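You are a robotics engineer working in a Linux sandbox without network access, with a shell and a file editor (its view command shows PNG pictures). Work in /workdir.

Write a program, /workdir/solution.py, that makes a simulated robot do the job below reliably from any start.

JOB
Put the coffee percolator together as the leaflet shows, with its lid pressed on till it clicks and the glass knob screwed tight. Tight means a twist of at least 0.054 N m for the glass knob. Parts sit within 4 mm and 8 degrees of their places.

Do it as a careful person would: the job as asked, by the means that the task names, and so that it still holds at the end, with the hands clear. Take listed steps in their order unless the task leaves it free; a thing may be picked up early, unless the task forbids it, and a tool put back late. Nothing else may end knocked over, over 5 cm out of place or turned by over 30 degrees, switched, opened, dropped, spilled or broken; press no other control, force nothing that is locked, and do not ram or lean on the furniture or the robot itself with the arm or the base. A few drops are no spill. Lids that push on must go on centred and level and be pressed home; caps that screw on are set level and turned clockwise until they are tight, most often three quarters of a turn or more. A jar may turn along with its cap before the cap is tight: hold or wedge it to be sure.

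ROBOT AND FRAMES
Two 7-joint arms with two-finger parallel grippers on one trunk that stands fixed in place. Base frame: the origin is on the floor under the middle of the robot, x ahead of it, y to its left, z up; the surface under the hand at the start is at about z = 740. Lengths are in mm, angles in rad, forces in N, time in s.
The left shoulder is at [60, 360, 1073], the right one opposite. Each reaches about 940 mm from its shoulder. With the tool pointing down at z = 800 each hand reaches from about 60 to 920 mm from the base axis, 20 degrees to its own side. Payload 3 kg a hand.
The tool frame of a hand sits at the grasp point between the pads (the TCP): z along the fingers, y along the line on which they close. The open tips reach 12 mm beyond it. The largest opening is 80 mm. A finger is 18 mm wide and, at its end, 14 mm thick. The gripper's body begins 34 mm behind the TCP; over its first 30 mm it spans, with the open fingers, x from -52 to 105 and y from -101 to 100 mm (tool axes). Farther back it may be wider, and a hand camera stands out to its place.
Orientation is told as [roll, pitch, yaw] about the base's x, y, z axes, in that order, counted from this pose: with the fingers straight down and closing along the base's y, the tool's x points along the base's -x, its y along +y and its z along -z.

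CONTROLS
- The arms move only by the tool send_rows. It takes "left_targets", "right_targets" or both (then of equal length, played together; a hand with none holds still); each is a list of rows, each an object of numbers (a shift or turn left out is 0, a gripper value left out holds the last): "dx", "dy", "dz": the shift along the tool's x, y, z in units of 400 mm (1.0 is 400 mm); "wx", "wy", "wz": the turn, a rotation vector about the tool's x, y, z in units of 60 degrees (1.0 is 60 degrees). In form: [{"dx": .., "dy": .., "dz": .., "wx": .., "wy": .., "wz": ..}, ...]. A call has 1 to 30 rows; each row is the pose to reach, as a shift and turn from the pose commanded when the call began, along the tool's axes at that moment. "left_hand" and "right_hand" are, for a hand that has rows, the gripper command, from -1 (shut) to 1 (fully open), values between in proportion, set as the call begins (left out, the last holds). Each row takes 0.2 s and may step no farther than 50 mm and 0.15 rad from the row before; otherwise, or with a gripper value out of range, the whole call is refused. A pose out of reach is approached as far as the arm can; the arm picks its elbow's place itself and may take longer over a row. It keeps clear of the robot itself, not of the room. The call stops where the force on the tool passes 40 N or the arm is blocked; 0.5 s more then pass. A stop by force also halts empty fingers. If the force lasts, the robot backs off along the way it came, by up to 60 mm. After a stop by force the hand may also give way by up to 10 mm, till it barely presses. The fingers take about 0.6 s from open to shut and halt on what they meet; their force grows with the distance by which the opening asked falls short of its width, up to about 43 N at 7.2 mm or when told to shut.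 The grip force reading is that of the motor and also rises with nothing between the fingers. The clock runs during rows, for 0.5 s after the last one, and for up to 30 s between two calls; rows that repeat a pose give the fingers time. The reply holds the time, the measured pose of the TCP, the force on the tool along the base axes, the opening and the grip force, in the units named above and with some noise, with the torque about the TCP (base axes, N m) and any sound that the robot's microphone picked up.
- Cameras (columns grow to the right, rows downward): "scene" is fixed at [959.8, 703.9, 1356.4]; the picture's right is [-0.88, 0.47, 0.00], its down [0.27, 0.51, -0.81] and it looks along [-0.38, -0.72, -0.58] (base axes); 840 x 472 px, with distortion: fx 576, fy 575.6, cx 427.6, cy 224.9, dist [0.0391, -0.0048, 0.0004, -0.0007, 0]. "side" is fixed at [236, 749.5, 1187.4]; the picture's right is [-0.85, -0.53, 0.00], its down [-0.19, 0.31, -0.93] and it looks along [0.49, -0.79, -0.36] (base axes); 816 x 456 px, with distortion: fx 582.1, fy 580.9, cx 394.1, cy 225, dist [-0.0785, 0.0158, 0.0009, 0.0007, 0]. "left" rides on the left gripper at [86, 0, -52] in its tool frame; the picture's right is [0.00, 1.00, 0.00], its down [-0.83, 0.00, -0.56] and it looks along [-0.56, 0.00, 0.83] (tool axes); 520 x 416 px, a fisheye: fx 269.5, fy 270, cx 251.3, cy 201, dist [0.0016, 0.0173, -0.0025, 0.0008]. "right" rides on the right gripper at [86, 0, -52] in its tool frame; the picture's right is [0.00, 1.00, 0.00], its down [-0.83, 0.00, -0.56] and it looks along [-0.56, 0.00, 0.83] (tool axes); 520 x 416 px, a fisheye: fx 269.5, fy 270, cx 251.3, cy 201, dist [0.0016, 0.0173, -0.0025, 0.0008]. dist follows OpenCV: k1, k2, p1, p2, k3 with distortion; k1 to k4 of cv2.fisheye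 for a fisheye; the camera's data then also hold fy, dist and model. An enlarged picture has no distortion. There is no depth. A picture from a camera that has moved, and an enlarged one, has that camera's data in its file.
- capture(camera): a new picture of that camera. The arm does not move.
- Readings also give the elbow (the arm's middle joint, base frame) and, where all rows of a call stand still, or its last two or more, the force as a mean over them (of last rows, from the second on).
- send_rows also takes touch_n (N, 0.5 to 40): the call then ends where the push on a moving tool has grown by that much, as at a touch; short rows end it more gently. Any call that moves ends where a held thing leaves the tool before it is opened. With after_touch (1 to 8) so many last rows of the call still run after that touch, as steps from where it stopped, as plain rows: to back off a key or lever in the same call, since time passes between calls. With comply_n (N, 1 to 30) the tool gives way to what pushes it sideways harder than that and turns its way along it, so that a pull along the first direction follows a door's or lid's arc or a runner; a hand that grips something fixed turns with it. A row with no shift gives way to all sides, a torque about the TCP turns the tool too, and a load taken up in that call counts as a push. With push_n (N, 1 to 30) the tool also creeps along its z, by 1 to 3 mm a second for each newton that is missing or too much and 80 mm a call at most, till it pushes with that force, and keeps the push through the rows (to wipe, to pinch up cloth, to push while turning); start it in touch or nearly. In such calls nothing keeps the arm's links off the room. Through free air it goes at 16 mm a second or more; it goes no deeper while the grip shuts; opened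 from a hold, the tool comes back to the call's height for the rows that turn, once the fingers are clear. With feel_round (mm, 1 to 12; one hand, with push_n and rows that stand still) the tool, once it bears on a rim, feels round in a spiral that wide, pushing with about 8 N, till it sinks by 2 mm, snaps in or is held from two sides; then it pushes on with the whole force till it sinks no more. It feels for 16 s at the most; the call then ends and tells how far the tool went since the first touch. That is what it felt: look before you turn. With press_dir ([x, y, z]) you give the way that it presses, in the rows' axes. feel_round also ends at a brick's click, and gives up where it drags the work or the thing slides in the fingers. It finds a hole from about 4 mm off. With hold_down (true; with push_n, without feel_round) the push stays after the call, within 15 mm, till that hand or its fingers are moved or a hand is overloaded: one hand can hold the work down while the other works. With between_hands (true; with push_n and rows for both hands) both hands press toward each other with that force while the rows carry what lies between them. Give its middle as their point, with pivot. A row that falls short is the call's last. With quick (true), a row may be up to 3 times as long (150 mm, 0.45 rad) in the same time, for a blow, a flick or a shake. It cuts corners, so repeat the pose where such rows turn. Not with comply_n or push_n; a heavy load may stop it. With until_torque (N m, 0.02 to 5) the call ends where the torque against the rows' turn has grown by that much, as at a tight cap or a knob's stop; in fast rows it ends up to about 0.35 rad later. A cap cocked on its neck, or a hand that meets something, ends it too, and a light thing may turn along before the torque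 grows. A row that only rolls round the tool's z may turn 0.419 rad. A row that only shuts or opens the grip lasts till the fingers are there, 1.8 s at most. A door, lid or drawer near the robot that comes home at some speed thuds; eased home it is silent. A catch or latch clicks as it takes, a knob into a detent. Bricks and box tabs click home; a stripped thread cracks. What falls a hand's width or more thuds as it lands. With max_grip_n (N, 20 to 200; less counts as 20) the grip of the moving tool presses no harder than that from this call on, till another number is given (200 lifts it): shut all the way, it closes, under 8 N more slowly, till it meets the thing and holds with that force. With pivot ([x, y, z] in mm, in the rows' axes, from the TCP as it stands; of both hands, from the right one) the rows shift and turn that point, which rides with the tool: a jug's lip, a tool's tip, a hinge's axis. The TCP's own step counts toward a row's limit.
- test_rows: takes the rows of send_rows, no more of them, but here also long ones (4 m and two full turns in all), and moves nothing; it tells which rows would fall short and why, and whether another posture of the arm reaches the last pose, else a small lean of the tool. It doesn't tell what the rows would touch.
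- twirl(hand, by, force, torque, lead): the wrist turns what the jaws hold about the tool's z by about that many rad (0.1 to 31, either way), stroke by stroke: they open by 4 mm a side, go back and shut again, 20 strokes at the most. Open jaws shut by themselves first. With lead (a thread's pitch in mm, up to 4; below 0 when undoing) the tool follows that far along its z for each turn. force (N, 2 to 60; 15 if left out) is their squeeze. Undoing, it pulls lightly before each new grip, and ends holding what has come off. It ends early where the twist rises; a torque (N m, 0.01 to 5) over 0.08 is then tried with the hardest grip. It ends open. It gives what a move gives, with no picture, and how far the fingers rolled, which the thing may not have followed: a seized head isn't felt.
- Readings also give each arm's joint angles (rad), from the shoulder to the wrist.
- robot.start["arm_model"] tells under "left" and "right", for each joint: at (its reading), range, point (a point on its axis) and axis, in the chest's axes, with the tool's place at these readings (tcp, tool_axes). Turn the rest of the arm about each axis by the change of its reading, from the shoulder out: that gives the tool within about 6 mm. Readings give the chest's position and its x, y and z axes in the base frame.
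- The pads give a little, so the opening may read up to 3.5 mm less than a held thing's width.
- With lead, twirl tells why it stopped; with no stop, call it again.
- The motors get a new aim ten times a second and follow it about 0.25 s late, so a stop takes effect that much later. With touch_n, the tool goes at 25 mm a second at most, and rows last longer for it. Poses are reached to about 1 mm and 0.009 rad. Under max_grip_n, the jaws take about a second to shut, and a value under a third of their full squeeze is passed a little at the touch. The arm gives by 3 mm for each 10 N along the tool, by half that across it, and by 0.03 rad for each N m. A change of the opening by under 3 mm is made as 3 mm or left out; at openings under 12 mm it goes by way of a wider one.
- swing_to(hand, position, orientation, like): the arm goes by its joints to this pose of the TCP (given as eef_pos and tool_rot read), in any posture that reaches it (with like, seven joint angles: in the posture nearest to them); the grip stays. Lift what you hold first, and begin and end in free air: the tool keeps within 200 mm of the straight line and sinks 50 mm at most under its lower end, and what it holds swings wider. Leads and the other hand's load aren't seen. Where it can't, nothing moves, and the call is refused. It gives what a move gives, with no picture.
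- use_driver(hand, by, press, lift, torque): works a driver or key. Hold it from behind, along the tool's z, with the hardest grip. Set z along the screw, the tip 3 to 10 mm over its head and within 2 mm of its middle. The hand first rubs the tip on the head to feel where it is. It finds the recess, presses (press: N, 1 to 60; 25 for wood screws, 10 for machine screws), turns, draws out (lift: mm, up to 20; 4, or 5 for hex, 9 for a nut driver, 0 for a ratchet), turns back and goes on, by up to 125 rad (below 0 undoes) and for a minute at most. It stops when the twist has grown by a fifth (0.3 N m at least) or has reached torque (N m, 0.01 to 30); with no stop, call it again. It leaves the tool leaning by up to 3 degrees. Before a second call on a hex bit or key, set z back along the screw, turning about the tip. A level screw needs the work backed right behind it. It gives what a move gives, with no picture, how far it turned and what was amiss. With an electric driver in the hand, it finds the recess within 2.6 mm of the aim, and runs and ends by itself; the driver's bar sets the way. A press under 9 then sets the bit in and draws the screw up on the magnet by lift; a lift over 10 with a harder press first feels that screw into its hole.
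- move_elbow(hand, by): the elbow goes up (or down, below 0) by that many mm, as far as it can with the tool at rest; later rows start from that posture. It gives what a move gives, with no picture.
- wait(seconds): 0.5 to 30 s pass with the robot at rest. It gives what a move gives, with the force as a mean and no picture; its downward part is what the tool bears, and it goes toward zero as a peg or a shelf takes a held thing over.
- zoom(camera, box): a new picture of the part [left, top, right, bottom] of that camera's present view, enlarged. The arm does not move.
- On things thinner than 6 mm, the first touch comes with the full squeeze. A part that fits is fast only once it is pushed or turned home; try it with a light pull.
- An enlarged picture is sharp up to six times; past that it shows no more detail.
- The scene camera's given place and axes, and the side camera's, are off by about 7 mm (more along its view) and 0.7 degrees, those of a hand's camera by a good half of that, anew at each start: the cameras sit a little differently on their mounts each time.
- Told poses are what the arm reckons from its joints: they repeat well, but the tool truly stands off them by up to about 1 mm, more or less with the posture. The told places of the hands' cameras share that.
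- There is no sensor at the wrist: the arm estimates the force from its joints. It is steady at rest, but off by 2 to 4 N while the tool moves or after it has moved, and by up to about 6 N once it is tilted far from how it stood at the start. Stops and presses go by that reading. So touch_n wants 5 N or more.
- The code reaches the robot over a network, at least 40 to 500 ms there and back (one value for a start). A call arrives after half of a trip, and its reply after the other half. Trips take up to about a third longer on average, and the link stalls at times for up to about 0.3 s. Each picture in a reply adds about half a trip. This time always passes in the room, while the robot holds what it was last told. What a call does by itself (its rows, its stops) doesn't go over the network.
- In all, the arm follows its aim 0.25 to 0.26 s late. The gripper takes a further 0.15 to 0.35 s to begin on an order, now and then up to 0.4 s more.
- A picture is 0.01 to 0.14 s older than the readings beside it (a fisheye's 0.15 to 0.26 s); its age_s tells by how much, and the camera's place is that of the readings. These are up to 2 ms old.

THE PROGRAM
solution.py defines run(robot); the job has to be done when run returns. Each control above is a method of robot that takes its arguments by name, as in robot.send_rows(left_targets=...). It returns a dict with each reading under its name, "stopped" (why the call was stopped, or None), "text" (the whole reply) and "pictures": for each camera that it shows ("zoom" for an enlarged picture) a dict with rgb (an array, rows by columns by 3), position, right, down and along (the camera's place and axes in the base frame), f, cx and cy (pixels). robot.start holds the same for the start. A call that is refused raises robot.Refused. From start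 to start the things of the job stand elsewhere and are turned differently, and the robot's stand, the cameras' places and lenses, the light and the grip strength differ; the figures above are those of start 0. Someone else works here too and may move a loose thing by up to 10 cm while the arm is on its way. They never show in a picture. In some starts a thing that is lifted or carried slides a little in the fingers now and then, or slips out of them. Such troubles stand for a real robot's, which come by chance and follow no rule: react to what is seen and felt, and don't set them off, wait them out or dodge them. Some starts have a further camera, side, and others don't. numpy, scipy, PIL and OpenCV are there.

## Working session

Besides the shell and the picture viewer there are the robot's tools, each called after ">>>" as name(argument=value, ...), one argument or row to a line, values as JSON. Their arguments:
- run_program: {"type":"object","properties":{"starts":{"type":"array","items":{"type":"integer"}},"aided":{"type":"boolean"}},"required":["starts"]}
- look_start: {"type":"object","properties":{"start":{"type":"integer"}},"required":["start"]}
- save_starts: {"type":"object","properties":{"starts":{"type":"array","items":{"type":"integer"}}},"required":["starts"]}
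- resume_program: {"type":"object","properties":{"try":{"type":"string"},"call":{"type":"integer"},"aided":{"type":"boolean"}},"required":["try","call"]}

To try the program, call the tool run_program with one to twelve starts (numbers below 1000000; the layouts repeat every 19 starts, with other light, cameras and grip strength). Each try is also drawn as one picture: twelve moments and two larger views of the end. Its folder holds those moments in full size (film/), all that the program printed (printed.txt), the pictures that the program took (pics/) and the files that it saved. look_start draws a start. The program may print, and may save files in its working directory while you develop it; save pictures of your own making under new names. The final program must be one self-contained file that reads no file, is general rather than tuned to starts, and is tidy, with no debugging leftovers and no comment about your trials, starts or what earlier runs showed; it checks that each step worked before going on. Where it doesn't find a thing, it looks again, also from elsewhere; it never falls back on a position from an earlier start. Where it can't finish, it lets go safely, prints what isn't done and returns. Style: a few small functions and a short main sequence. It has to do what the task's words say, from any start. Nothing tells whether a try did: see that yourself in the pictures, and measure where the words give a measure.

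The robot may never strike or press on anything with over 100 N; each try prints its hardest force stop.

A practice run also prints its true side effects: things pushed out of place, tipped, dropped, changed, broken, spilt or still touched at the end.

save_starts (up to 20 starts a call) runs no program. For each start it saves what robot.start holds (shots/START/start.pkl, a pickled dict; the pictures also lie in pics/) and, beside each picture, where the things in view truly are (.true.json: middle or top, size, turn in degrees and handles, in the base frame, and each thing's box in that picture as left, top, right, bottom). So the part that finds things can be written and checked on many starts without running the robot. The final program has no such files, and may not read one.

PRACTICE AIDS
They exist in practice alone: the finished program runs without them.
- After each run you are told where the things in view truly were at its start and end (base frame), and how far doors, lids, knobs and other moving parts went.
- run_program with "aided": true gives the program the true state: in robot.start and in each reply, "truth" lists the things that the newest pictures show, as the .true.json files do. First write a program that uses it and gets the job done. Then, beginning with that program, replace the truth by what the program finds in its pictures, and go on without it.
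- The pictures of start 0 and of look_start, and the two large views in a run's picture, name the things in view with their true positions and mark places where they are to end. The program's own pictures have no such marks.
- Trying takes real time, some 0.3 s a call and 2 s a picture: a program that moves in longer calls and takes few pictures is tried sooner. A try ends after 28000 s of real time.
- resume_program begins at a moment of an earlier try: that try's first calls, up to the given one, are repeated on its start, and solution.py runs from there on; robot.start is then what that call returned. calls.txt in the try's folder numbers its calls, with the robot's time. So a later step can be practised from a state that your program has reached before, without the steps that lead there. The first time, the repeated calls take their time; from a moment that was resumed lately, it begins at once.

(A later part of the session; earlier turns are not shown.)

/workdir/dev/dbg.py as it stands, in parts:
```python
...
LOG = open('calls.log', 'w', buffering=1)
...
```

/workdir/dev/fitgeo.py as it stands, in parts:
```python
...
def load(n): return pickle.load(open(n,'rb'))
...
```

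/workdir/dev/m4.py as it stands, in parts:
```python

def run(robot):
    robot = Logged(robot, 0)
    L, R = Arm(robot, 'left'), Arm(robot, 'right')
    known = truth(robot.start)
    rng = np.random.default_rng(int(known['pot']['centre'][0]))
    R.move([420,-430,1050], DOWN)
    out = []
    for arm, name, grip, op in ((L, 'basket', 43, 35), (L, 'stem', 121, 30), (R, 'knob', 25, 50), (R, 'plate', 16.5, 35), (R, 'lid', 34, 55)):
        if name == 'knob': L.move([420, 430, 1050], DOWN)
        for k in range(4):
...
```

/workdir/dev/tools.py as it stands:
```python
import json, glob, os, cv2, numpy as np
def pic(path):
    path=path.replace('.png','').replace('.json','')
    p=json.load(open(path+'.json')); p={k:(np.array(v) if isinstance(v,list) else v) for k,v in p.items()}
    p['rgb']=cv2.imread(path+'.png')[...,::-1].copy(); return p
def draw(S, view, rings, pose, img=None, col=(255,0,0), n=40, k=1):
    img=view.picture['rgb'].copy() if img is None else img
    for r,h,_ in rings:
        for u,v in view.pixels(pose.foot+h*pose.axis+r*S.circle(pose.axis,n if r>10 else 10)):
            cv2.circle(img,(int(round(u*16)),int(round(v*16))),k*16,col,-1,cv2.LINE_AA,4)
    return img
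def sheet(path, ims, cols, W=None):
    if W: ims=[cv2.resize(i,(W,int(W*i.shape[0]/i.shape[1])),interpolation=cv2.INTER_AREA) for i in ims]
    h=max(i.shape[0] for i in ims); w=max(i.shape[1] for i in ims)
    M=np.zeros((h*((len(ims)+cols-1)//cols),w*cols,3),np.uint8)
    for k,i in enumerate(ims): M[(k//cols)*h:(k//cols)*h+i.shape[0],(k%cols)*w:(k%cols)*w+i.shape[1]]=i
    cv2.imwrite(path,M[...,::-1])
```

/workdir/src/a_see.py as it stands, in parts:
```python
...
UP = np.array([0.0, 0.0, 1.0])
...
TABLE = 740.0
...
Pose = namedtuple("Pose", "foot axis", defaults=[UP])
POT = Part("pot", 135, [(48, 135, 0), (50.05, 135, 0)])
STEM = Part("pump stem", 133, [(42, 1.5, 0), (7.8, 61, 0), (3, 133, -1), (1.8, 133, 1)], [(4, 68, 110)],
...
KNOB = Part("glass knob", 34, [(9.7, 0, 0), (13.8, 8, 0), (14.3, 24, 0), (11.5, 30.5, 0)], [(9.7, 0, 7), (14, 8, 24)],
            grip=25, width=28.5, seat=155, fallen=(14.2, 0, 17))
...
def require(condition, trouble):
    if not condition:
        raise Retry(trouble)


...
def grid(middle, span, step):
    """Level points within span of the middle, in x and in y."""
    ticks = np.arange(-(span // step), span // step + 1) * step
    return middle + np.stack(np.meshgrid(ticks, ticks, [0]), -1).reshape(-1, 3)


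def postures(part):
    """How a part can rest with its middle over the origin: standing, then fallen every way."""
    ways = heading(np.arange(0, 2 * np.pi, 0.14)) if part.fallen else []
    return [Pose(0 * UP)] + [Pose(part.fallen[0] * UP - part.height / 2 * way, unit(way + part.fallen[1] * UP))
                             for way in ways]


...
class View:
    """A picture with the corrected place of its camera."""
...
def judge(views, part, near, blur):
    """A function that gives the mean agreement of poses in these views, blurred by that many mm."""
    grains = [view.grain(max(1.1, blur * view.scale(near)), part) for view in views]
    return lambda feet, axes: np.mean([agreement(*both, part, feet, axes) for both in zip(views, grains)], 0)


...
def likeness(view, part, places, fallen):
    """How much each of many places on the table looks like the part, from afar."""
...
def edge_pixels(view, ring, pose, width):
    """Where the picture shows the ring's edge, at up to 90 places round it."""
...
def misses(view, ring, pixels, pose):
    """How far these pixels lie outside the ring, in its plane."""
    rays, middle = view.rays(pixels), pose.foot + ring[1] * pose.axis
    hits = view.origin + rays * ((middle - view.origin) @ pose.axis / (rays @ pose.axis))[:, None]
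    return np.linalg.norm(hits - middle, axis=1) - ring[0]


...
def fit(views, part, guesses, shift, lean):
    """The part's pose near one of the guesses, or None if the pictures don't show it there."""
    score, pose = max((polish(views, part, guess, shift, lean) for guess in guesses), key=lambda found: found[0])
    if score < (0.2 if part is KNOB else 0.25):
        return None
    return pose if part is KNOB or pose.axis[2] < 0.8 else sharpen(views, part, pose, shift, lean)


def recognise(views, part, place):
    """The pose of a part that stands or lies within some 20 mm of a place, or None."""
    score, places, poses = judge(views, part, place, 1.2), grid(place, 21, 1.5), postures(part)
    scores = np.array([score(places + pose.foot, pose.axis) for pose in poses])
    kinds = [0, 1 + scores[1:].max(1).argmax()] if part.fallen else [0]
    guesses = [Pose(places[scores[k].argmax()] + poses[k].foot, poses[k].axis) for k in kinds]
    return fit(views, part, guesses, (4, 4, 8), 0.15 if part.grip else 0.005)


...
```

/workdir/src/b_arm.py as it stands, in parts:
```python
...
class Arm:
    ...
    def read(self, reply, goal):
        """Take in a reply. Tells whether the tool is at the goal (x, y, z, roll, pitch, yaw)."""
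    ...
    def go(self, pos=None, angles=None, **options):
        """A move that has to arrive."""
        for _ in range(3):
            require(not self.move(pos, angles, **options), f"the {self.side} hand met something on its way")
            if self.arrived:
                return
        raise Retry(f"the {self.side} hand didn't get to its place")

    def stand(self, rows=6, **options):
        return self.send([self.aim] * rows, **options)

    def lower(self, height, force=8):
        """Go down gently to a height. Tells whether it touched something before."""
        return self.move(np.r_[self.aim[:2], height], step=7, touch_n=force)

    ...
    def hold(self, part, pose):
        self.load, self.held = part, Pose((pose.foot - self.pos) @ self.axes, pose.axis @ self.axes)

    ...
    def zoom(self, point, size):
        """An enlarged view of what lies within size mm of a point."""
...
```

```bash
cd /workdir; grep -v '^#' runs/016_start0/calls.log | cut -c1-230
```

```text
  FIT recognise pot [0.91] (array([639.1, 109.6, 743.2]), array([ -0. ,  -0.2, 100. ])) [[1.0, 1.0]]  truth [639.5 113.1 740. ] t0 y159.0
  FIT calibrate pot [0.91] (array([638.8, 109.7, 743.3]), array([  0.3,  -0.1, 100. ])) [[1.0, 1.0]]  truth [639.5 113.1 740. ] t0 y159.0
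  FIT calibrate pot [0.88] (array([644.1, 111.5, 743.2]), array([ -0.6,   0.3, 100. ])) [[0.9, 0.9]]  truth [639.5 113.1 740. ] t0 y159.0
  FIT calibrate pot [0.9] (array([640.7, 109.5, 744. ]), array([  0. ,   0.2, 100. ])) [[1.0, 1.0]]  truth [639.5 113.1 740. ] t0 y159.0
  FIT calibrate pot [0.9] (array([635.2, 110.8, 744.3]), array([  0.3,  -0.6, 100. ])) [[1.0, 1.0]]  truth [639.5 113.1 740. ] t0 y159.0
  FIT calibrate pot [0.89] (array([636.4, 113.2, 743.2]), array([ -0.4,  -0.2, 100. ])) [[0.9, 0.9]]  truth [639.5 113.1 740. ] t0 y159.0
>> Done: calibrate the left camera
  FIT recognise pot [0.9] (array([635.2, 113.3, 748.6]), array([  0.3,  -0. , 100. ])) [[1.0, 1.0]]  truth [639.5 113.1 740. ] t0 y159.0
  FIT calibrate pot [0.91] (array([635.8, 113.1, 748.6]), array([ -0.2,   0.4, 100. ])) [[1.0, 1.0]]  truth [639.5 113.1 740. ] t0 y159.0
  FIT calibrate pot [0.87] (array([639.8, 109.5, 747.6]), array([ -1.1,  -0.1, 100. ])) [[1.0, 0.8]]  truth [639.5 113.1 740. ] t0 y159.0
  FIT calibrate pot [0.91] (array([636.7, 110.9, 749.7]), array([ -0.5,   0.2, 100. ])) [[1.0, 1.0]]  truth [639.5 113.1 740. ] t0 y159.0
  FIT calibrate pot [0.91] (array([635.6, 113.5, 748.9]), array([  0.2,   0.5, 100. ])) [[1.0, 1.0]]  truth [639.5 113.1 740. ] t0 y159.0
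  FIT calibrate pot [0.92] (array([638.7, 116.6, 748.2]), array([  0.2,   0.2, 100. ])) [[1.0, 0.9]]  truth [639.5 113.1 740. ] t0 y159.0
>> Done: calibrate the right camera
  FIT recognise pump stem [0.81, 0.3] (array([638.1, 326.2, 743.9]), array([ -0.5,   0.1, 100. ])) [[0.9, 0.5, 1.0, 1.0], [0.7, 0.8, 1.0, 1.0]]  truth [636. 326. 744.] t0 y-91.0
  FIT pick pump stem [0.79] (array([637.4, 325.8, 743.8]), array([ -0.4,   1. , 100. ])) [[0.9, 0.6, 0.5, 1.0]]  truth [636. 326. 744.] t0 y-91.0
  FIT recognise pot [0.85] (array([639.1, 113.8, 739.6]), array([  0.4,   0.4, 100. ])) [[1.0, 0.8]]  truth [639.5 113.1 740. ] t0 y159.0
  FIT study_load pump stem [0.68] (array([641.1, 113.1, 919. ]), array([ -0.1,   0.5, 100. ])) [[0.8, 0.8, 0.2, 0.8]]  truth [639. 113. 920.] t0 y-34.0
  FIT recognise pot [0.89] (array([639.4, 113.3, 740. ]), array([  0.2,   0.1, 100. ])) [[1.0, 1.0]]  truth [639.5 113.1 740. ] t0 y159.0
  FIT check tip of the stem [0.97] (array([636.4, 113.2, 750.8]), array([ -0.1,   0.1, 100. ])) [[1.0, 1.0]]  truth [638. 113. 744.] t0 y-35.0
>> Trying again: the pump stem doesn't sit in its place
  FIT recognise pump stem [0.56, 0.21] (array([639. , 113.3, 744.2]), array([ -0.4,  -0.1, 100. ])) [[0.4, 0.7, 0.9, 1.0], [0.4, 0.7, 1.0, 1.0]]  truth [638. 113. 744.] t0 y-35.0
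  FIT pick pump stem [0.5] (array([639.6, 113.2, 743.7]), array([ -1.2,   0.3, 100. ])) [[0.2, 0.8, 1.0, 1.0]]  truth [638. 113. 744.] t0 y-35.0
  FIT recognise pot [0.84] (array([639.8, 113.5, 739.6]), array([  0.1,   0.3, 100. ])) [[1.0, 0.7]]  truth [639.5 113.1 740. ] t0 y159.0
  FIT study_load pump stem [0.69] (array([641. , 113.7, 919. ]), array([ -0.6,   0.6, 100. ])) [[0.9, 0.5, 0.2, 0.9]]  truth [639. 114. 920.] t0 y-36.0
  FIT recognise pot [0.9] (array([639.2, 113.3, 740.1]), array([  0.3,  -0. , 100. ])) [[0.9, 1.0]]  truth [639.5 113.1 740. ] t0 y159.0
  FIT check tip of the stem [0.97] (array([636.5, 112.5, 750.1]), array([  0.2,  -0. , 100. ])) [[1.0, 1.0]]  truth [638. 112. 744.] t0 y-38.0
>> Trying again: the pump stem doesn't sit in its place
  FIT recognise pump stem [0.56, 0.25] (array([639.7, 112.1, 744. ]), array([ -0.5,   0.2, 100. ])) [[0.5, 0.8, 0.9, 1.0], [0.3, 0.7, 1.0, 1.0]]  truth [638. 112. 744.] t0 y-38.0
  FIT pick pump stem [0.51] (array([640. , 112.3, 743.5]), array([ -1.1,   0.2, 100. ])) [[0.2, 0.7, 1.0, 1.0]]  truth [638. 112. 744.] t0 y-38.0
  FIT recognise pot [0.85] (array([639.6, 113.2, 739.4]), array([ -0.1,   0.5, 100. ])) [[1.0, 0.8]]  truth [639.5 113.1 740. ] t0 y159.0
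  FIT study_load pump stem [0.73] (array([639.7, 113.4, 919. ]), array([ -0.4,   0.5, 100. ])) [[0.9, 0.6, 0.2, 0.9]]  truth [637. 114. 920.] t0 y-40.0
  FIT recognise pot [0.89] (array([639.7, 113.3, 739.8]), array([ -0.1,   0.2, 100. ])) [[1.0, 1.0]]  truth [639.5 113.1 740. ] t0 y159.0
  FIT check tip of the stem [0.97] (array([637.2, 113.6, 750.4]), array([  0.1,  -0.1, 100. ])) [[1.0, 1.0]]  truth [638. 113. 744.] t0 y-43.0
>> Done: put in the pump stem
  FIT recognise basket [0.8] (array([761.6, 323.8, 742.8]), array([  0.1,   0.3, 100. ])) [[1.0, 0.9, 0.5, 1.0]]  truth [760. 324. 744.] t0 y-91.0
  FIT pick basket [0.87] (array([761.9, 324.1, 742.5]), array([  0.4,   0.3, 100. ])) [[0.9, 0.9, 1.0, 1.0]]  truth [760. 324. 744.] t0 y-91.0
  FIT recognise pot [0.71] (array([640.3, 113.2, 739. ]), array([ -0.3,   0.4, 100. ])) [[0.8, 0.6]]  truth [639.5 113.1 740. ] t0 y159.0
  FIT insert tip of the stem [0.95] (array([639.7, 114. , 744. ]), array([ -0.,   0., 100.])) [[1.0, 1.0]]  truth [638. 113. 744.] t0 y-43.0
  FIT study_load basket [0.73] (array([641.7, 114.8, 916.7]), array([  0.9,   0.3, 100. ])) [[0.7, 0.8, 0.8, 1.0]]  truth [640. 115. 918.] t0 y-89.0
  FIT recognise pot [0.89] (array([639.4, 113.5, 740. ]), array([  0.2,  -0.1, 100. ])) [[1.0, 1.0]]  truth [639.5 113.1 740. ] t0 y159.0
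  FIT check basket [0.7] (array([640.6, 113.6, 805. ]), array([  0.,  -0., 100.])) [[1.0, 0.7, 0.6, 0.6]]  truth [639. 114. 806.] t0 y-89.0
>> Done: put in the basket
  FIT recognise spreader plate [0.98] (array([ 631.7, -162.3,  742.5]), array([ -0.1,   0.2, 100. ])) [[1.0, 1.0]]  truth [ 630. -162.  744.] t0 y-95.0
  FIT pick spreader plate [0.97] (array([ 631.4, -162.1,  742.1]), array([ -0.1,   0.1, 100. ])) [[1.0, 1.0]]  truth [ 630. -162.  744.] t0 y-95.0
>> Trying again: the fingers met something beside the spreader plate
  FIT recognise spreader plate [0.74] (array([640.3, 113.6, 843. ]), array([-12.5,   0.6,  99.2])) [[0.7, 0.6]]  truth [ 630. -162.  744.] t0 y-95.0
  FIT pick spreader plate [0.4] (array([636.4, 114.6, 844.7]), array([-13.6,  -0.8,  99.1])) [[0.3, 0.3]]  truth [ 630. -162.  744.] t0 y-95.0
  FIT recognise pot [0.68] (array([640.1, 113.3, 739.1]), array([ -0.2,   0.3, 100. ])) [[0.7, 0.6]]  truth [639.5 113.1 740. ] t0 y159.0
  FIT insert tip of the stem [0.95] (array([640. , 114.5, 744. ]), array([ -0.,   0., 100.])) [[1.0, 1.0]]  truth [639. 114. 744.] t0 y-43.0
  FIT study_load spreader plate [0.43] (array([643.4, 110.4, 945. ]), array([14.9,  8.4, 98.5])) [[0.5, 0.1]]  truth [ 630. -162.  744.] t0 y-95.0
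>> Trying again: the left hand met something on its way
>> Trying again: the spreader plate slipped out of the fingers
  FIT recognise spreader plate [0.29] (array([624.4, 112.3, 848.5]), array([-15.1,  -4.6,  98.8])) [[0.2, 0.2]]  truth [ 630. -162.  744.] t0 y-95.0
  FIT pick spreader plate [0.1] ('None', array([624., 112., 849.]))   truth [ 630. -162.  744.] t0 y-95.0
>> Trying again: the spreader plate is no longer where it was
  FIT recognise spreader plate [0.3] (array([623.3, 113. , 845.4]), array([-20.2,  -9. ,  97.5])) [[0.2, 0.2]]  truth [ 630. -162.  744.] t0 y-95.0
  FIT pick spreader plate [0.05] ('None', array([623., 113., 845.]))   truth [ 630. -162.  744.] t0 y-95.0
>> Trying again: the spreader plate is no longer where it was
  FIT recognise spreader plate [0.28] (array([623. , 113. , 845.6]), array([-20.8,  -9.6,  97.3])) [[0.1, 0.2]]  truth [ 630. -162.  744.] t0 y-95.0
  FIT pick spreader plate [0.06] ('None', array([623., 113., 846.]))   truth [ 630. -162.  744.] t0 y-95.0
>> Trying again: the spreader plate is no longer where it was
  FIT recognise spreader plate [0.28] (array([622.7, 112.7, 845.5]), array([-22.7, -11.7,  96.7])) [[0.2, 0.3]]  truth [ 630. -162.  744.] t0 y-95.0
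  FIT pick spreader plate [0.05] ('None', array([623., 113., 846.]))   truth [ 630. -162.  744.] t0 y-95.0
>> Trying again: the spreader plate is no longer where it was
  FIT recognise spreader plate [0.22] ('None', array([637., 119., 852.]))   truth [ 630. -162.  744.] t0 y-95.0
  FIT recognise spreader plate [0.29] (array([625.5, 113. , 848.3]), array([-10.5,  -1.2,  99.4])) [[0.2, 0.3]]  truth [ 630. -162.  744.] t0 y-95.0
  FIT pick spreader plate [0.09] ('None', array([625., 113., 848.]))   truth [ 630. -162.  744.] t0 y-95.0
>> Trying again: the spreader plate is no longer where it was
>> Giving up, too many tries. Not done: put in the spreader plate; put in the lid; put in the glass knob; screw the knob tight
>> real time 736
```

View /workdir/runs/016_start0/film.png

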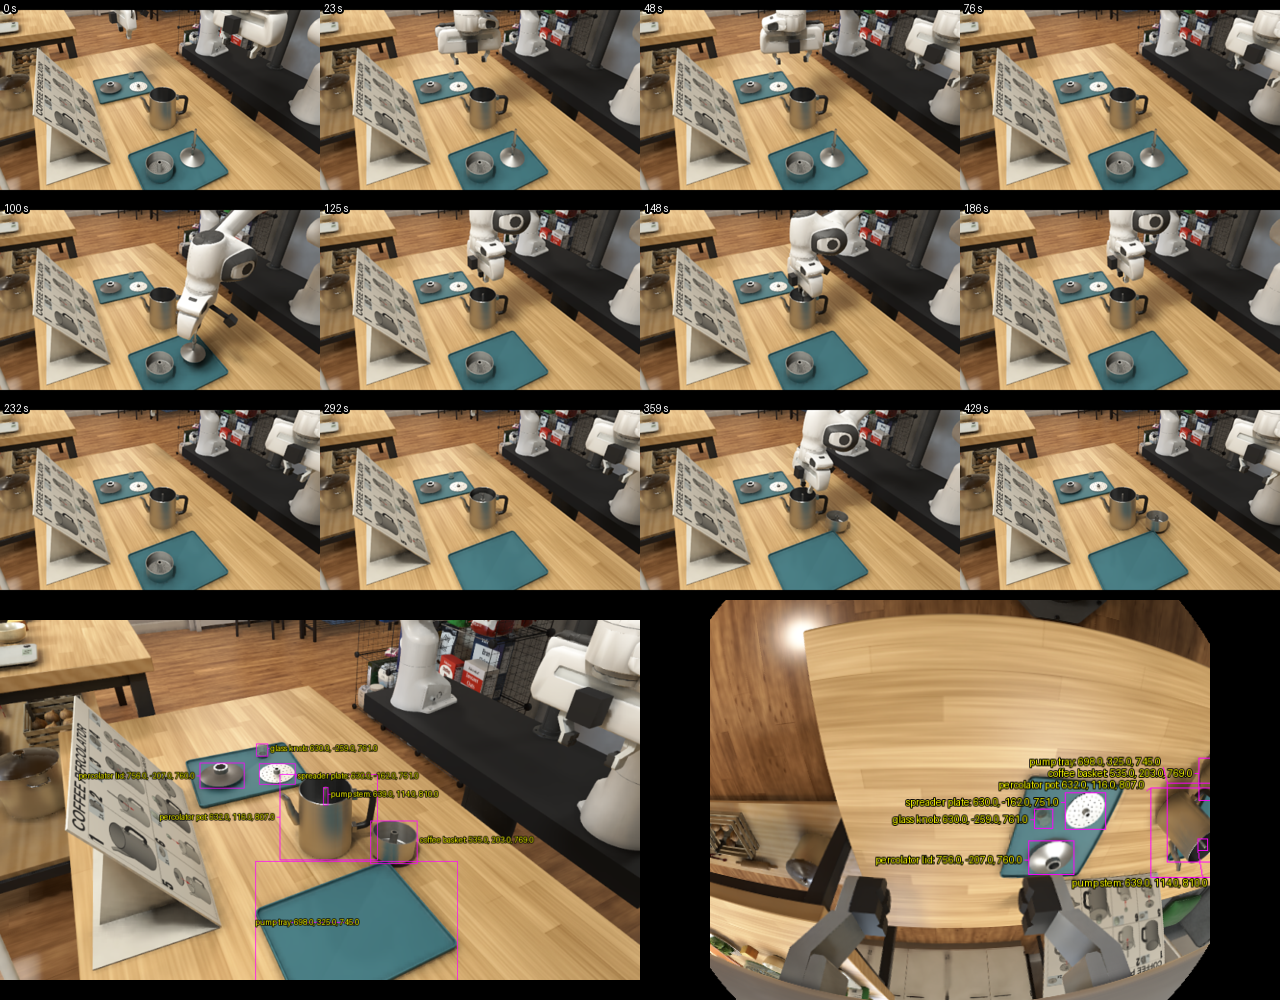

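```bash
cd /workdir; ls runs/016_start0/pics/*.png | head -30 | xargs -n1 basename | tr '\n' ' '; cat > dev/t_c3.py <<'E'
import sys; sys.path.insert(0,'dev'); sys.path.insert(0,'src')
from a_see import *
import glob, time
from tools import pic
np.set_printoptions(precision=2, suppress=True, linewidth=160)
Z=sorted(glob.glob('runs/016_start0/pics/*zoom.png'))
foot=np.array([639.,113,740]); rim=135*UP
for name,fs in (('left',Z[1:6]),('right',Z[7:12])):
    shots=[]
    for f in fs:
        v=View(pic(f),np.zeros(6)); t=time.time()
        p=fit([v],POT,[Pose(foot)],(15,15,15),0.02)
        print(v.picture['rgb'].shape, round(time.time()-t,2), [np.median(misses(v,g,edge_pixels(v,g,p,.5),p)).round(2) for g in POT.rings], np.linalg.norm(v.origin-foot-rim).round())
        shots.append((v.picture,(p.foot+135*p.axis-v.origin)@v.axes,p.axis@v.axes))
    for free in (0,1):
        def errors(x):
            out=[x[:6]*[.1,.1,.05,.4,.4,.4],x[8:]*(1e3 if not free else 0.1)]
            for picture,m,a in shots:
                v=View(picture,x[:6])
                out+=[(v.origin+v.axes@m*(1+x[8]/100)-rim-np.r_[x[6:8],740])/0.3,(v.axes@a)[:2]/0.002]
            return np.concatenate(out)
        b=least_squares(errors,np.r_[np.zeros(6),foot[:2],0],loss='soft_l1'); print(name,b.x,np.abs(b.fun).mean().round(2))
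E
python3 dev/t_c3.py; grep '^#' runs/016_start0/calls.log | sed -n '1,75p' | cut -c1-170
```

```text
000_left.png 000_right.png 000_scene.png 000_side.png 005_left.png 010_right.png 015_zoom.png 018_zoom.png 022_zoom.png 025_zoom.png 029_zoom.png 032_zoom.png 038_zoom.png 041_zoom.png 045_zoom.png 048_zoom.png 052_zoom.png 055_zoom.png 060_left.png 065_right.png 070_zoom.png 074_zoom.png 079_zoom.png 090_zoom.png 093_zoom.png 106_zoom.png 109_zoom.png 113_zoom.png 118_zoom.png 126_zoom.png (520, 520, 3) 0.2 [np.float64(-0.0), np.float64(0.01)] 220.0
(520, 520, 3) 0.18 [np.float64(0.01), np.float64(-0.01)] 223.0
(520, 520, 3) 0.17 [np.float64(-0.0), np.float64(0.0)] 360.0
(520, 520, 3) 0.21 [np.float64(0.01), np.float64(-0.0)] 361.0
(520, 520, 3) 0.22 [np.float64(0.03), np.float64(-0.04)] 219.0
left [  3.77  -2.39   3.06  -0.4    0.05  -0.06 639.57 113.39   0.  ] 0.87
left [  3.94  -2.01   1.29  -0.4    0.03   0.04 639.52 113.42   0.74] 0.55
(520, 520, 3) 0.21 [np.float64(0.0), np.float64(-0.01)] 222.0
(520, 520, 3) 0.22 [np.float64(0.01), np.float64(0.01)] 221.0
(520, 520, 3) 0.21 [np.float64(0.01), np.float64(-0.01)] 366.0
(520, 520, 3) 0.22 [np.float64(0.01), np.float64(-0.01)] 361.0
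(520, 520, 3) 0.22 [np.float64(0.04), np.float64(-0.01)] 215.0
right [ -1.42  -1.02   9.39   0.26   0.42   0.23 639.41 112.97   0.  ] 0.83
right [ -1.47  -0.46   7.41   0.27   0.49   0.14 639.52 113.01   0.8 ] 0.41
#1 send_rows {'right_targets': 12} | t3.0 [419.6, -429.8, 1069.5] [0.0, -0.002, -0.002] F[1.1, 0.3, -0.2] T[-0.05, 0.24, -0.08] w79.9 g0.0  
#2 send_rows {'left_targets': 3} | t4.2 [519.7, 259.5, 1080.0] [0.0, 0.0, 0.0] F[-0.1, -0.2, 0.9] T[0.03, 0.12, 0.11] w79.9 g0.0  
#3 send_rows {'left_targets': 1} | t5.0 [519.6, 259.8, 1080.2] [0.0, 0.0, 0.0] F[0.0, -0.3, 0.8] T[0.04, 0.12, 0.1] w79.9 g0.0  
#4 capture {'camera': 'left'}
#5 send_rows {'left_targets': 7} | t7.2 [419.4, 429.6, 1070.0] [0.0, 0.0, 0.0] F[0.6, -0.1, 1.0] T[-0.15, 0.2, 0.01] w79.9 g0.0  
#6 send_rows {'right_targets': 7} | t9.3 [519.3, -259.4, 1079.3] [0.0, 0.0, -0.002] F[1.4, 0.4, -0.6] T[-0.14, 0.24, -0.08] w79.9 g0.0  
#7 send_rows {'right_targets': 1} | t10.3 [519.3, -259.4, 1079.2] [0.0, 0.0, -0.002] F[1.4, 0.5, -0.5] T[-0.15, 0.25, -0.06] w79.9 g0.1  
#8 capture {'camera': 'right'}
#9 send_rows {'right_targets': 7} | t13.3 [419.6, -429.9, 1069.8] [0.0, -0.002, -0.002] F[-0.1, 0.6, -0.1] T[0.02, 0.02, -0.28] w79.9 g0.0  
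#10 send_rows {'left_targets': 13} | t16.7 [643.9, 109.5, 1041.7] [0.0, 0.0, 0.0] F[-0.3, 1.9, 0.7] T[-0.28, 0.26, -0.06] w79.9 g0.0  
#11 send_rows {'left_targets': 1} | t17.5 [643.9, 109.6, 1041.7] [0.0, 0.0, 0.0] F[-0.4, 2.0, 0.7] T[-0.27, 0.25, -0.06] w79.9 g0.0  
#12 zoom {'camera': 'left', 'box': [151, 34, 352, 235]}
#13 send_rows {'left_targets': 2} | t18.9 [639.0, 109.5, 1025.5] [0.0, 0.0, 0.0] F[-0.7, 1.3, 0.5] T[-0.17, 0.2, -0.13] w79.9 g0.0  
#14 send_rows {'left_targets': 1} | t19.8 [639.1, 109.5, 1025.6] [0.0, 0.0, 0.0] F[-0.6, 1.3, 0.5] T[-0.17, 0.21, -0.13] w79.9 g0.1  
#15 zoom {'camera': 'left', 'box': [162, 59, 339, 236]}
#16 send_rows {'left_targets': 11} | t23.0 [680.4, 99.4, 1022.4] [0.0, 0.002, 1.298] F[-0.1, 1.0, -0.6] T[-0.3, 0.11, 0.01] w79.9 g0.1  
#17 send_rows {'left_targets': 1} | t23.8 [680.4, 99.4, 1022.2] [0.0, 0.002, 1.297] F[-0.1, 1.0, -0.6] T[-0.31, 0.1, 0.01] w79.9 g0.0  
#18 zoom {'camera': 'left', 'box': [215, 60, 392, 236]}
#19 send_rows {'left_targets': 7} | t26.2 [567.1, 181.0, 1152.4] [0.002, 0.002, 0.598] F[-0.4, 0.6, 0.7] T[-0.14, 0.13, -0.17] w79.9 g0.1  
#20 send_rows {'left_targets': 1} | t27.0 [567.5, 180.8, 1152.1] [0.002, 0.004, 0.601] F[-0.3, 0.6, 0.6] T[-0.14, 0.15, -0.17] w79.9 g0.1  
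#21 zoom {'camera': 'left', 'box': [118, 70, 229, 180]}
#22 send_rows {'left_targets': 11} | t30.2 [567.1, 37.8, 1153.0] [0.003, 0.0, -0.601] F[-0.1, 1.8, 0.3] T[-0.29, 0.15, -0.12] w79.9 g0.1  
#23 send_rows {'left_targets': 1} | t31.0 [567.2, 37.6, 1152.8] [0.003, 0.0, -0.599] F[-0.1, 1.7, 0.2] T[-0.28, 0.17, -0.12] w79.9 g0.0  
#24 zoom {'camera': 'left', 'box': [272, 69, 382, 179]}
#25 send_rows {'left_targets': 7} | t33.4 [679.9, 119.3, 1021.5] [-0.002, 0.002, -1.299] F[0.0, 0.3, 1.6] T[-0.07, 0.08, 0.05] w79.9 g0.1  
#26 send_rows {'left_targets': 1} | t34.2 [679.7, 119.0, 1021.9] [0.0, 0.002, -1.297] F[0.0, 0.1, 1.7] T[-0.07, 0.14, 0.04] w79.9 g0.0  
#27 zoom {'camera': 'left', 'box': [111, 60, 288, 237]}
#28 send_rows {'left_targets': 13} | t37.8 [419.4, 429.7, 1069.6] [0.002, 0.002, 0.0] F[0.8, -0.3, 0.5] T[-0.05, 0.15, 0.08] w79.9 g0.1  
#29 send_rows {'right_targets': 18} | t42.1 [645.5, 109.6, 1038.8] [0.0, 0.0, -0.002] F[0.7, -0.3, 0.2] T[-0.11, 0.14, -0.1] w79.9 g0.0  
#30 send_rows {'right_targets': 1} | t42.9 [645.5, 109.1, 1038.9] [0.0, 0.0, -0.002] F[0.5, -0.2, 0.2] T[-0.12, 0.12, -0.11] w79.9 g0.1  
#31 zoom {'camera': 'right', 'box': [150, 34, 351, 235]}
#32 send_rows {'right_targets': 2} | t44.4 [635.7, 113.4, 1025.7] [0.002, -0.002, -0.002] F[0.8, 0.1, -1.2] T[-0.04, 0.02, -0.06] w79.9 g0.0  
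#33 send_rows {'right_targets': 1} | t45.1 [635.6, 113.4, 1025.5] [0.0, 0.0, -0.002] F[0.7, 0.1, -1.1] T[-0.04, 0.02, -0.05] w79.9 g0.2  
#34 zoom {'camera': 'right', 'box': [162, 58, 339, 235]}
#35 send_rows {'right_targets': 11} | t48.3 [673.9, 100.5, 1021.8] [0.0, 0.002, 1.295] F[0.8, 0.6, -0.7] T[0.0, 0.03, -0.02] w79.9 g0.0  
#36 send_rows {'right_targets': 1} | t49.1 [673.8, 100.7, 1021.7] [0.0, 0.002, 1.295] F[0.9, 0.6, -0.6] T[-0.01, 0.04, -0.01] w79.9 g0.1  
#37 zoom {'camera': 'right', 'box': [213, 64, 389, 240]}
#38 send_rows {'right_targets': 7} | t51.5 [551.4, 171.9, 1153.0] [-0.005, -0.002, 0.595] F[1.5, 0.2, 0.0] T[0.18, 0.1, -0.18] w79.9 g0.1  
#39 send_rows {'right_targets': 1} | t52.4 [551.7, 171.8, 1152.7] [-0.005, 0.0, 0.597] F[1.5, 0.2, -0.2] T[0.13, 0.07, -0.19] w79.9 g0.1  
#40 zoom {'camera': 'right', 'box': [125, 81, 234, 191]}
#41 send_rows {'right_targets': 11} | t55.5 [563.8, 41.9, 1153.0] [0.005, 0.0, -0.599] F[0.7, 1.0, -1.2] T[-0.22, 0.13, -0.08] w79.9 g0.0  
#42 send_rows {'right_targets': 1} | t56.3 [563.7, 42.1, 1152.8] [0.004, 0.0, -0.597] F[0.6, 0.8, -1.2] T[-0.21, 0.12, -0.08] w79.9 g0.0  
#43 zoom {'camera': 'right', 'box': [271, 69, 381, 179]}
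#44 send_rows {'right_targets': 7} | t58.9 [664.2, 113.2, 1022.0] [0.004, -0.002, -1.3] F[1.7, -0.5, -0.2] T[0.04, 0.38, 0.16] w79.9 g0.0  
#45 send_rows {'right_targets': 1} | t59.7 [664.1, 113.0, 1021.6] [0.004, -0.002, -1.3] F[2.1, -0.7, -0.7] T[0.03, 0.4, 0.11] w79.9 g0.1  
#46 zoom {'camera': 'right', 'box': [125, 50, 305, 230]}
#47 send_rows {'right_targets': 19} | t64.5 [419.5, -429.8, 1069.7] [-0.002, -0.002, -0.002] F[1.7, 2.2, -0.3] T[-0.17, 0.29, -0.17] w79.9 g0.1  
#48 send_rows {'left_targets': 7} | t66.6 [519.6, 259.4, 1079.7] [0.003, 0.003, -0.002] F[-0.2, 0.4, 1.0] T[0.0, 0.31, -0.03] w79.9 g0.1  
#49 send_rows {'left_targets': 1} | t67.4 [519.4, 259.7, 1079.8] [0.003, 0.002, 0.0] F[-0.3, 0.4, 1.1] T[0.01, 0.28, -0.02] w79.9 g0.1  
#50 capture {'camera': 'left'}
#51 send_rows {'left_targets': 7} | t69.6 [419.8, 430.1, 1069.8] [-0.001, 0.0, -0.002] F[0.6, -0.2, -0.1] T[-0.14, 0.29, -0.2] w79.9 g0.1  
#52 send_rows {'right_targets': 7} | t71.8 [519.9, -259.8, 1079.6] [-0.002, 0.0, -0.004] F[1.3, 0.5, -0.2] T[-0.04, 0.21, -0.19] w79.9 g0.0  
#53 send_rows {'right_targets': 1} | t72.6 [519.9, -259.7, 1079.5] [-0.002, 0.0, -0.004] F[1.2, 0.5, -0.2] T[-0.05, 0.21, -0.2] w79.9 g0.1  
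#54 capture {'camera': 'right'}
#55 send_rows {'right_targets': 7} | t75.6 [419.7, -429.6, 1069.4] [-0.002, -0.002, -0.004] F[0.5, -0.5, -1.2] T[-0.01, 0.2, -0.16] w79.9 g0.0  
#56 send_rows {'left_targets': 9} | t78.2 [641.6, 326.5, 988.9] [-0.001, 0.0, -0.002] F[-0.4, 0.2, 0.4] T[-0.07, 0.21, -0.02] w79.9 g0.0  
#57 send_rows {'left_targets': 1} | t79.0 [641.4, 326.7, 989.0] [-0.001, 0.0, -0.002] F[-0.4, 0.3, 0.3] T[-0.08, 0.21, -0.04] w79.9 g0.2  
#58 zoom {'camera': 'left', 'box': [135, 18, 367, 250]}
#59 send_rows {'left_targets': 11} | t82.0 [637.2, 331.9, 989.1] [-0.002, -0.002, 1.201] F[-1.2, -0.6, 0.2] T[-0.05, -0.01, -0.01] w79.9 g0.1  
#60 send_rows {'left_targets': 1} | t82.8 [637.2, 331.9, 989.2] [-0.002, -0.002, 1.199] F[-1.3, -0.6, 0.2] T[-0.03, -0.03, -0.02] w79.9 g0.1  
#61 zoom {'camera': 'left', 'box': [135, 18, 367, 251]}
#62 send_rows {'left_targets': 18, 'left_hand': -0.25} | t89.1 [637.9, 326.1, 955.0] [0.0, -0.002, -1.004] F[0.1, 0.0, 0.9] T[-0.28, 0.3, -0.03] w30.2 g0.0  
#63 send_rows {'touch_n': 10, 'left_targets': 7} | t91.9 [637.8, 326.3, 905.3] [0.0, -0.002, -1.002] F[0.0, 0.9, 1.7] T[-0.08, 0.32, 0.02] w30.2 g0.0  
#64 send_rows {'left_targets': 1} | t92.7 [637.8, 326.3, 905.5] [0.0, -0.002, -1.002] F[-0.1, 1.0, 1.7] T[-0.07, 0.31, 0.0] w30.2 g0.0  
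#65 zoom {'camera': 'left', 'box': [126, 57, 376, 306]}
#66 send_rows {'left_targets': 2} | t94.2 [637.0, 327.0, 905.3] [0.0, -0.002, -1.002] F[0.0, 0.7, 1.6] T[-0.08, 0.28, -0.04] w30.2 g0.1  
#67 send_rows {'touch_n': 8, 'left_targets': 7} | t96.6 [637.1, 326.7, 865.2] [0.0, -0.002, -1.002] F[-1.1, 0.8, 1.5] T[-0.26, 0.05, 0.09] w30.2 g0.1  
#68 send_rows {'left_targets': 6, 'left_hand': -1.0} | t98.8 [637.0, 326.8, 865.1] [0.0, -0.002, -1.002] F[-1.2, 0.7, 1.5] T[-0.25, 0.06, 0.08] w7.8 g43.2  
#69 send_rows {'left_targets': 5} | t100.4 [636.6, 327.0, 889.6] [0.0, -0.002, -1.002] F[-1.3, 0.3, -1.7] T[-0.15, 0.14, -0.06] w7.8 g43.0  
#70 send_rows {'left_targets': 8} | t102.6 [636.2, 326.6, 1042.0] [0.0, -0.002, -1.002] F[-0.6, 0.0, -0.5] T[0.01, 0.18, -0.01] w7.8 g43.1  
#71 send_rows {'left_targets': 9} | t105.0 [602.1, 236.7, 1041.2] [-0.002, -0.002, -0.007] F[-0.8, 1.1, 0.3] T[-0.04, 0.14, -0.1] w7.8 g43.2  
#72 send_rows {'left_targets': 1} | t105.8 [602.2, 236.9, 1041.1] [-0.002, -0.002, 0.002] F[-0.7, 0.8, -0.1] T[-0.05, 0.11, -0.11] w7.8 g43.1  
#73 zoom {'camera': 'left', 'box': [43, 92, 212, 261]}
#74 send_rows {'left_targets': 5} | t107.8 [639.0, 113.5, 1041.3] [-0.002, -0.002, 0.002] F[-0.1, 0.8, 0.0] T[-0.15, 0.22, 0.06] w7.8 g43.0  
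#75 send_rows {'left_targets': 1} | t108.6 [639.0, 113.6, 1041.2] [-0.002, -0.002, 0.002] F[-0.1, 0.9, 0.0] T[-0.15, 0.22, 0.06] w7.8 g43.1  
```

```bash
cd /workdir; python3 - <<'E'
import json,glob,collections
S=collections.defaultdict(set)
for f in glob.glob('shots/*/pics/*.true.json'):
    for t in json.load(open(f))['things']: S[t['name']].add(tuple(t['size']))
for k,v in S.items(): print(k,list(v)[:6])
s=open('src/a_see.py').read()
s=s.replace('[(48, 135, 0), (50.05, 135, 0)]','[(48.37, 135, 0), (50.43, 135, 0)]')
s=s.replace('(0.2 if part is KNOB else 0.25)','(0.2 if part is KNOB else 0.42)')
s=s.replace('''    """The pose of a part that stands or lies within some 20 mm of a place, or None."""
    score, places, poses = judge(views, part, place, 1.2), grid(place, 21, 1.5), postures(part)''','''    """The pose of a part that stands or lies within some 20 mm of a place, or a little higher, or None."""
    score, places, poses = judge(views, part, place, 1.2), grid(place + 4 * UP, 21, 1.5), postures(part)''')
s=s.replace('''(4, 4, 8), 0.15 if part.grip else 0.005)''','''(4, 4, 7), 0.15 if part.grip else 0.005)''')
open('src/a_see.py','w').write(s)
s=open('src/c_job.py').read()
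s=s.replace('''[180, 0, TABLE + 3], 280''','''[180, 0, TABLE], 280''')
s=s.replace('''likeness(view, part, places, fallen) for''','''likeness(view, part, places + 3 * UP, fallen) for''')
s=s.replace('''        if part.name in self.last:
            yield self.last[part.name]
            if part.seat:
                yield self.last["pot"] + part.seat * UP
''','''        if part.name in self.last:
            yield self.last[part.name]
        if part in self.lifted:
            yield self.last["pot"] + part.seat * UP
''')
s=s.replace('self.first, self.last, self.doubted = {}, {}, []','self.first, self.last, self.doubted, self.lifted = {}, {}, [], []')
s=s.replace('''        require(not arm.lower(point[2]), f"the fingers met something beside the {part.name}")
        arm.stand(opening=0)
''','''        if arm.lower(point[2]):
            require(arm.pos[2] < point[2] + 3, f"the fingers met something beside the {part.name}")
            arm.go(arm.aim[:3] + 1.5 * UP)
            pose = Pose(pose.foot + (arm.pos[2] - point[2]) * UP, pose.axis)
        arm.stand(opening=0)
''')
s=s.replace('''        self.doubted.clear()
        arm.hold(part, pose)
''','''        self.doubted.clear()
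        self.lifted.append(part)
        arm.hold(part, pose)
''')
s=s.replace('(7, 7, 1.5), 0.002)','(7, 7, 0), 0)')
s=s.replace('max(0, 120 - gap)','max(0, 110 - gap)')
open('src/c_job.py','w').write(s)
s=open('dev/hook.py').read()
s=s.replace('''def run(robot):
    t =''','''_cal = Job.calibrate
def _c(self, arm):
    _cal(self, arm); print('  MOUNT', arm.side, arm.mount, file=LOG)
Job.calibrate = _c
def run(robot):
    t =''')
s=s.replace("finally: print('real time', round(_time.time() - t))","finally: print('real time', round(_time.time() - t), 'cpu', round(_time.process_time()))")
open('dev/hook.py','w').write(s)
E
./build.sh dev
```

```text
percolator pot [(190.0, 108.0, 135.0)]
pump stem [(84.0, 84.0, 133.0)]
coffee basket [(84.0, 84.0, 46.0)]
spreader plate [(85.0, 85.0, 15.0)]
percolator lid [(100.0, 100.0, 32.0)]
glass knob [(30.0, 30.0, 34.0)]
pump tray [(210.0, 270.0, 11.0)]
lid tray [(210.0, 270.0, 11.0)]
percolator leaflet [(420.0, 193.0, 265.0)]
781 solution.py
```

>>> run_program(
  starts=[0],
  aided=true,
)

```text
start 0: the program ran to its end; ended at 675 s after 437 calls; force stops 0; side effects: none; picture: runs/017_start0/film.png
truly, at the start (base frame, mm): percolator pot middle [632.0, 116.0, 807.0], turned 159.0 degrees; pump stem middle [636.0, 326.0, 810.0], turned -91.0 degrees; coffee basket middle [760.0, 324.0, 767.0], turned -91.0 degrees; spreader plate middle [630.0, -162.0, 751.0], turned -95.0 degrees; percolator lid middle [756.0, -207.0, 760.0], turned -95.0 degrees; glass knob middle [630.0, -259.0, 761.0], turned -95.0 degrees; lid tray middle [695.0, -202.0, 745.0], turned -95.0 degrees; percolator leaflet middle [968.0, 3.0, 873.0], turned -95.0 degrees; pump tray middle [698.0, 325.0, 745.0], turned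 -91.0 degrees
truly, at the end (base frame, mm): percolator pot middle [638.0, 115.0, 807.0], turned 142.0 degrees; pump stem middle [644.0, 110.0, 810.0], turned -122.0 degrees; coffee basket middle [644.0, 110.0, 829.0], turned -108.0 degrees; spreader plate middle [644.0, 110.0, 859.0], turned -107.0 degrees; percolator lid middle [644.0, 110.0, 883.0], turned -106.0 degrees; glass knob middle [644.0, 110.0, 908.0], turned -54.0 degrees; pump tray middle [698.0, 325.0, 745.0], turned -91.0 degrees
Done: calibrate the left camera
Done: calibrate the right camera
Trying again: the pump stem stopped 19 mm off its seat
Trying again: the pump stem slipped out of the fingers
Done: put in the pump stem
Done: put in the basket
Trying again: the spreader plate slipped out of the fingers
Done: put in the spreader plate
Done: put in the lid
Done: put in the glass knob
top [645.1 109.8 937.6]
Done: screw the knob tight
real time 1413 cpu 26
```

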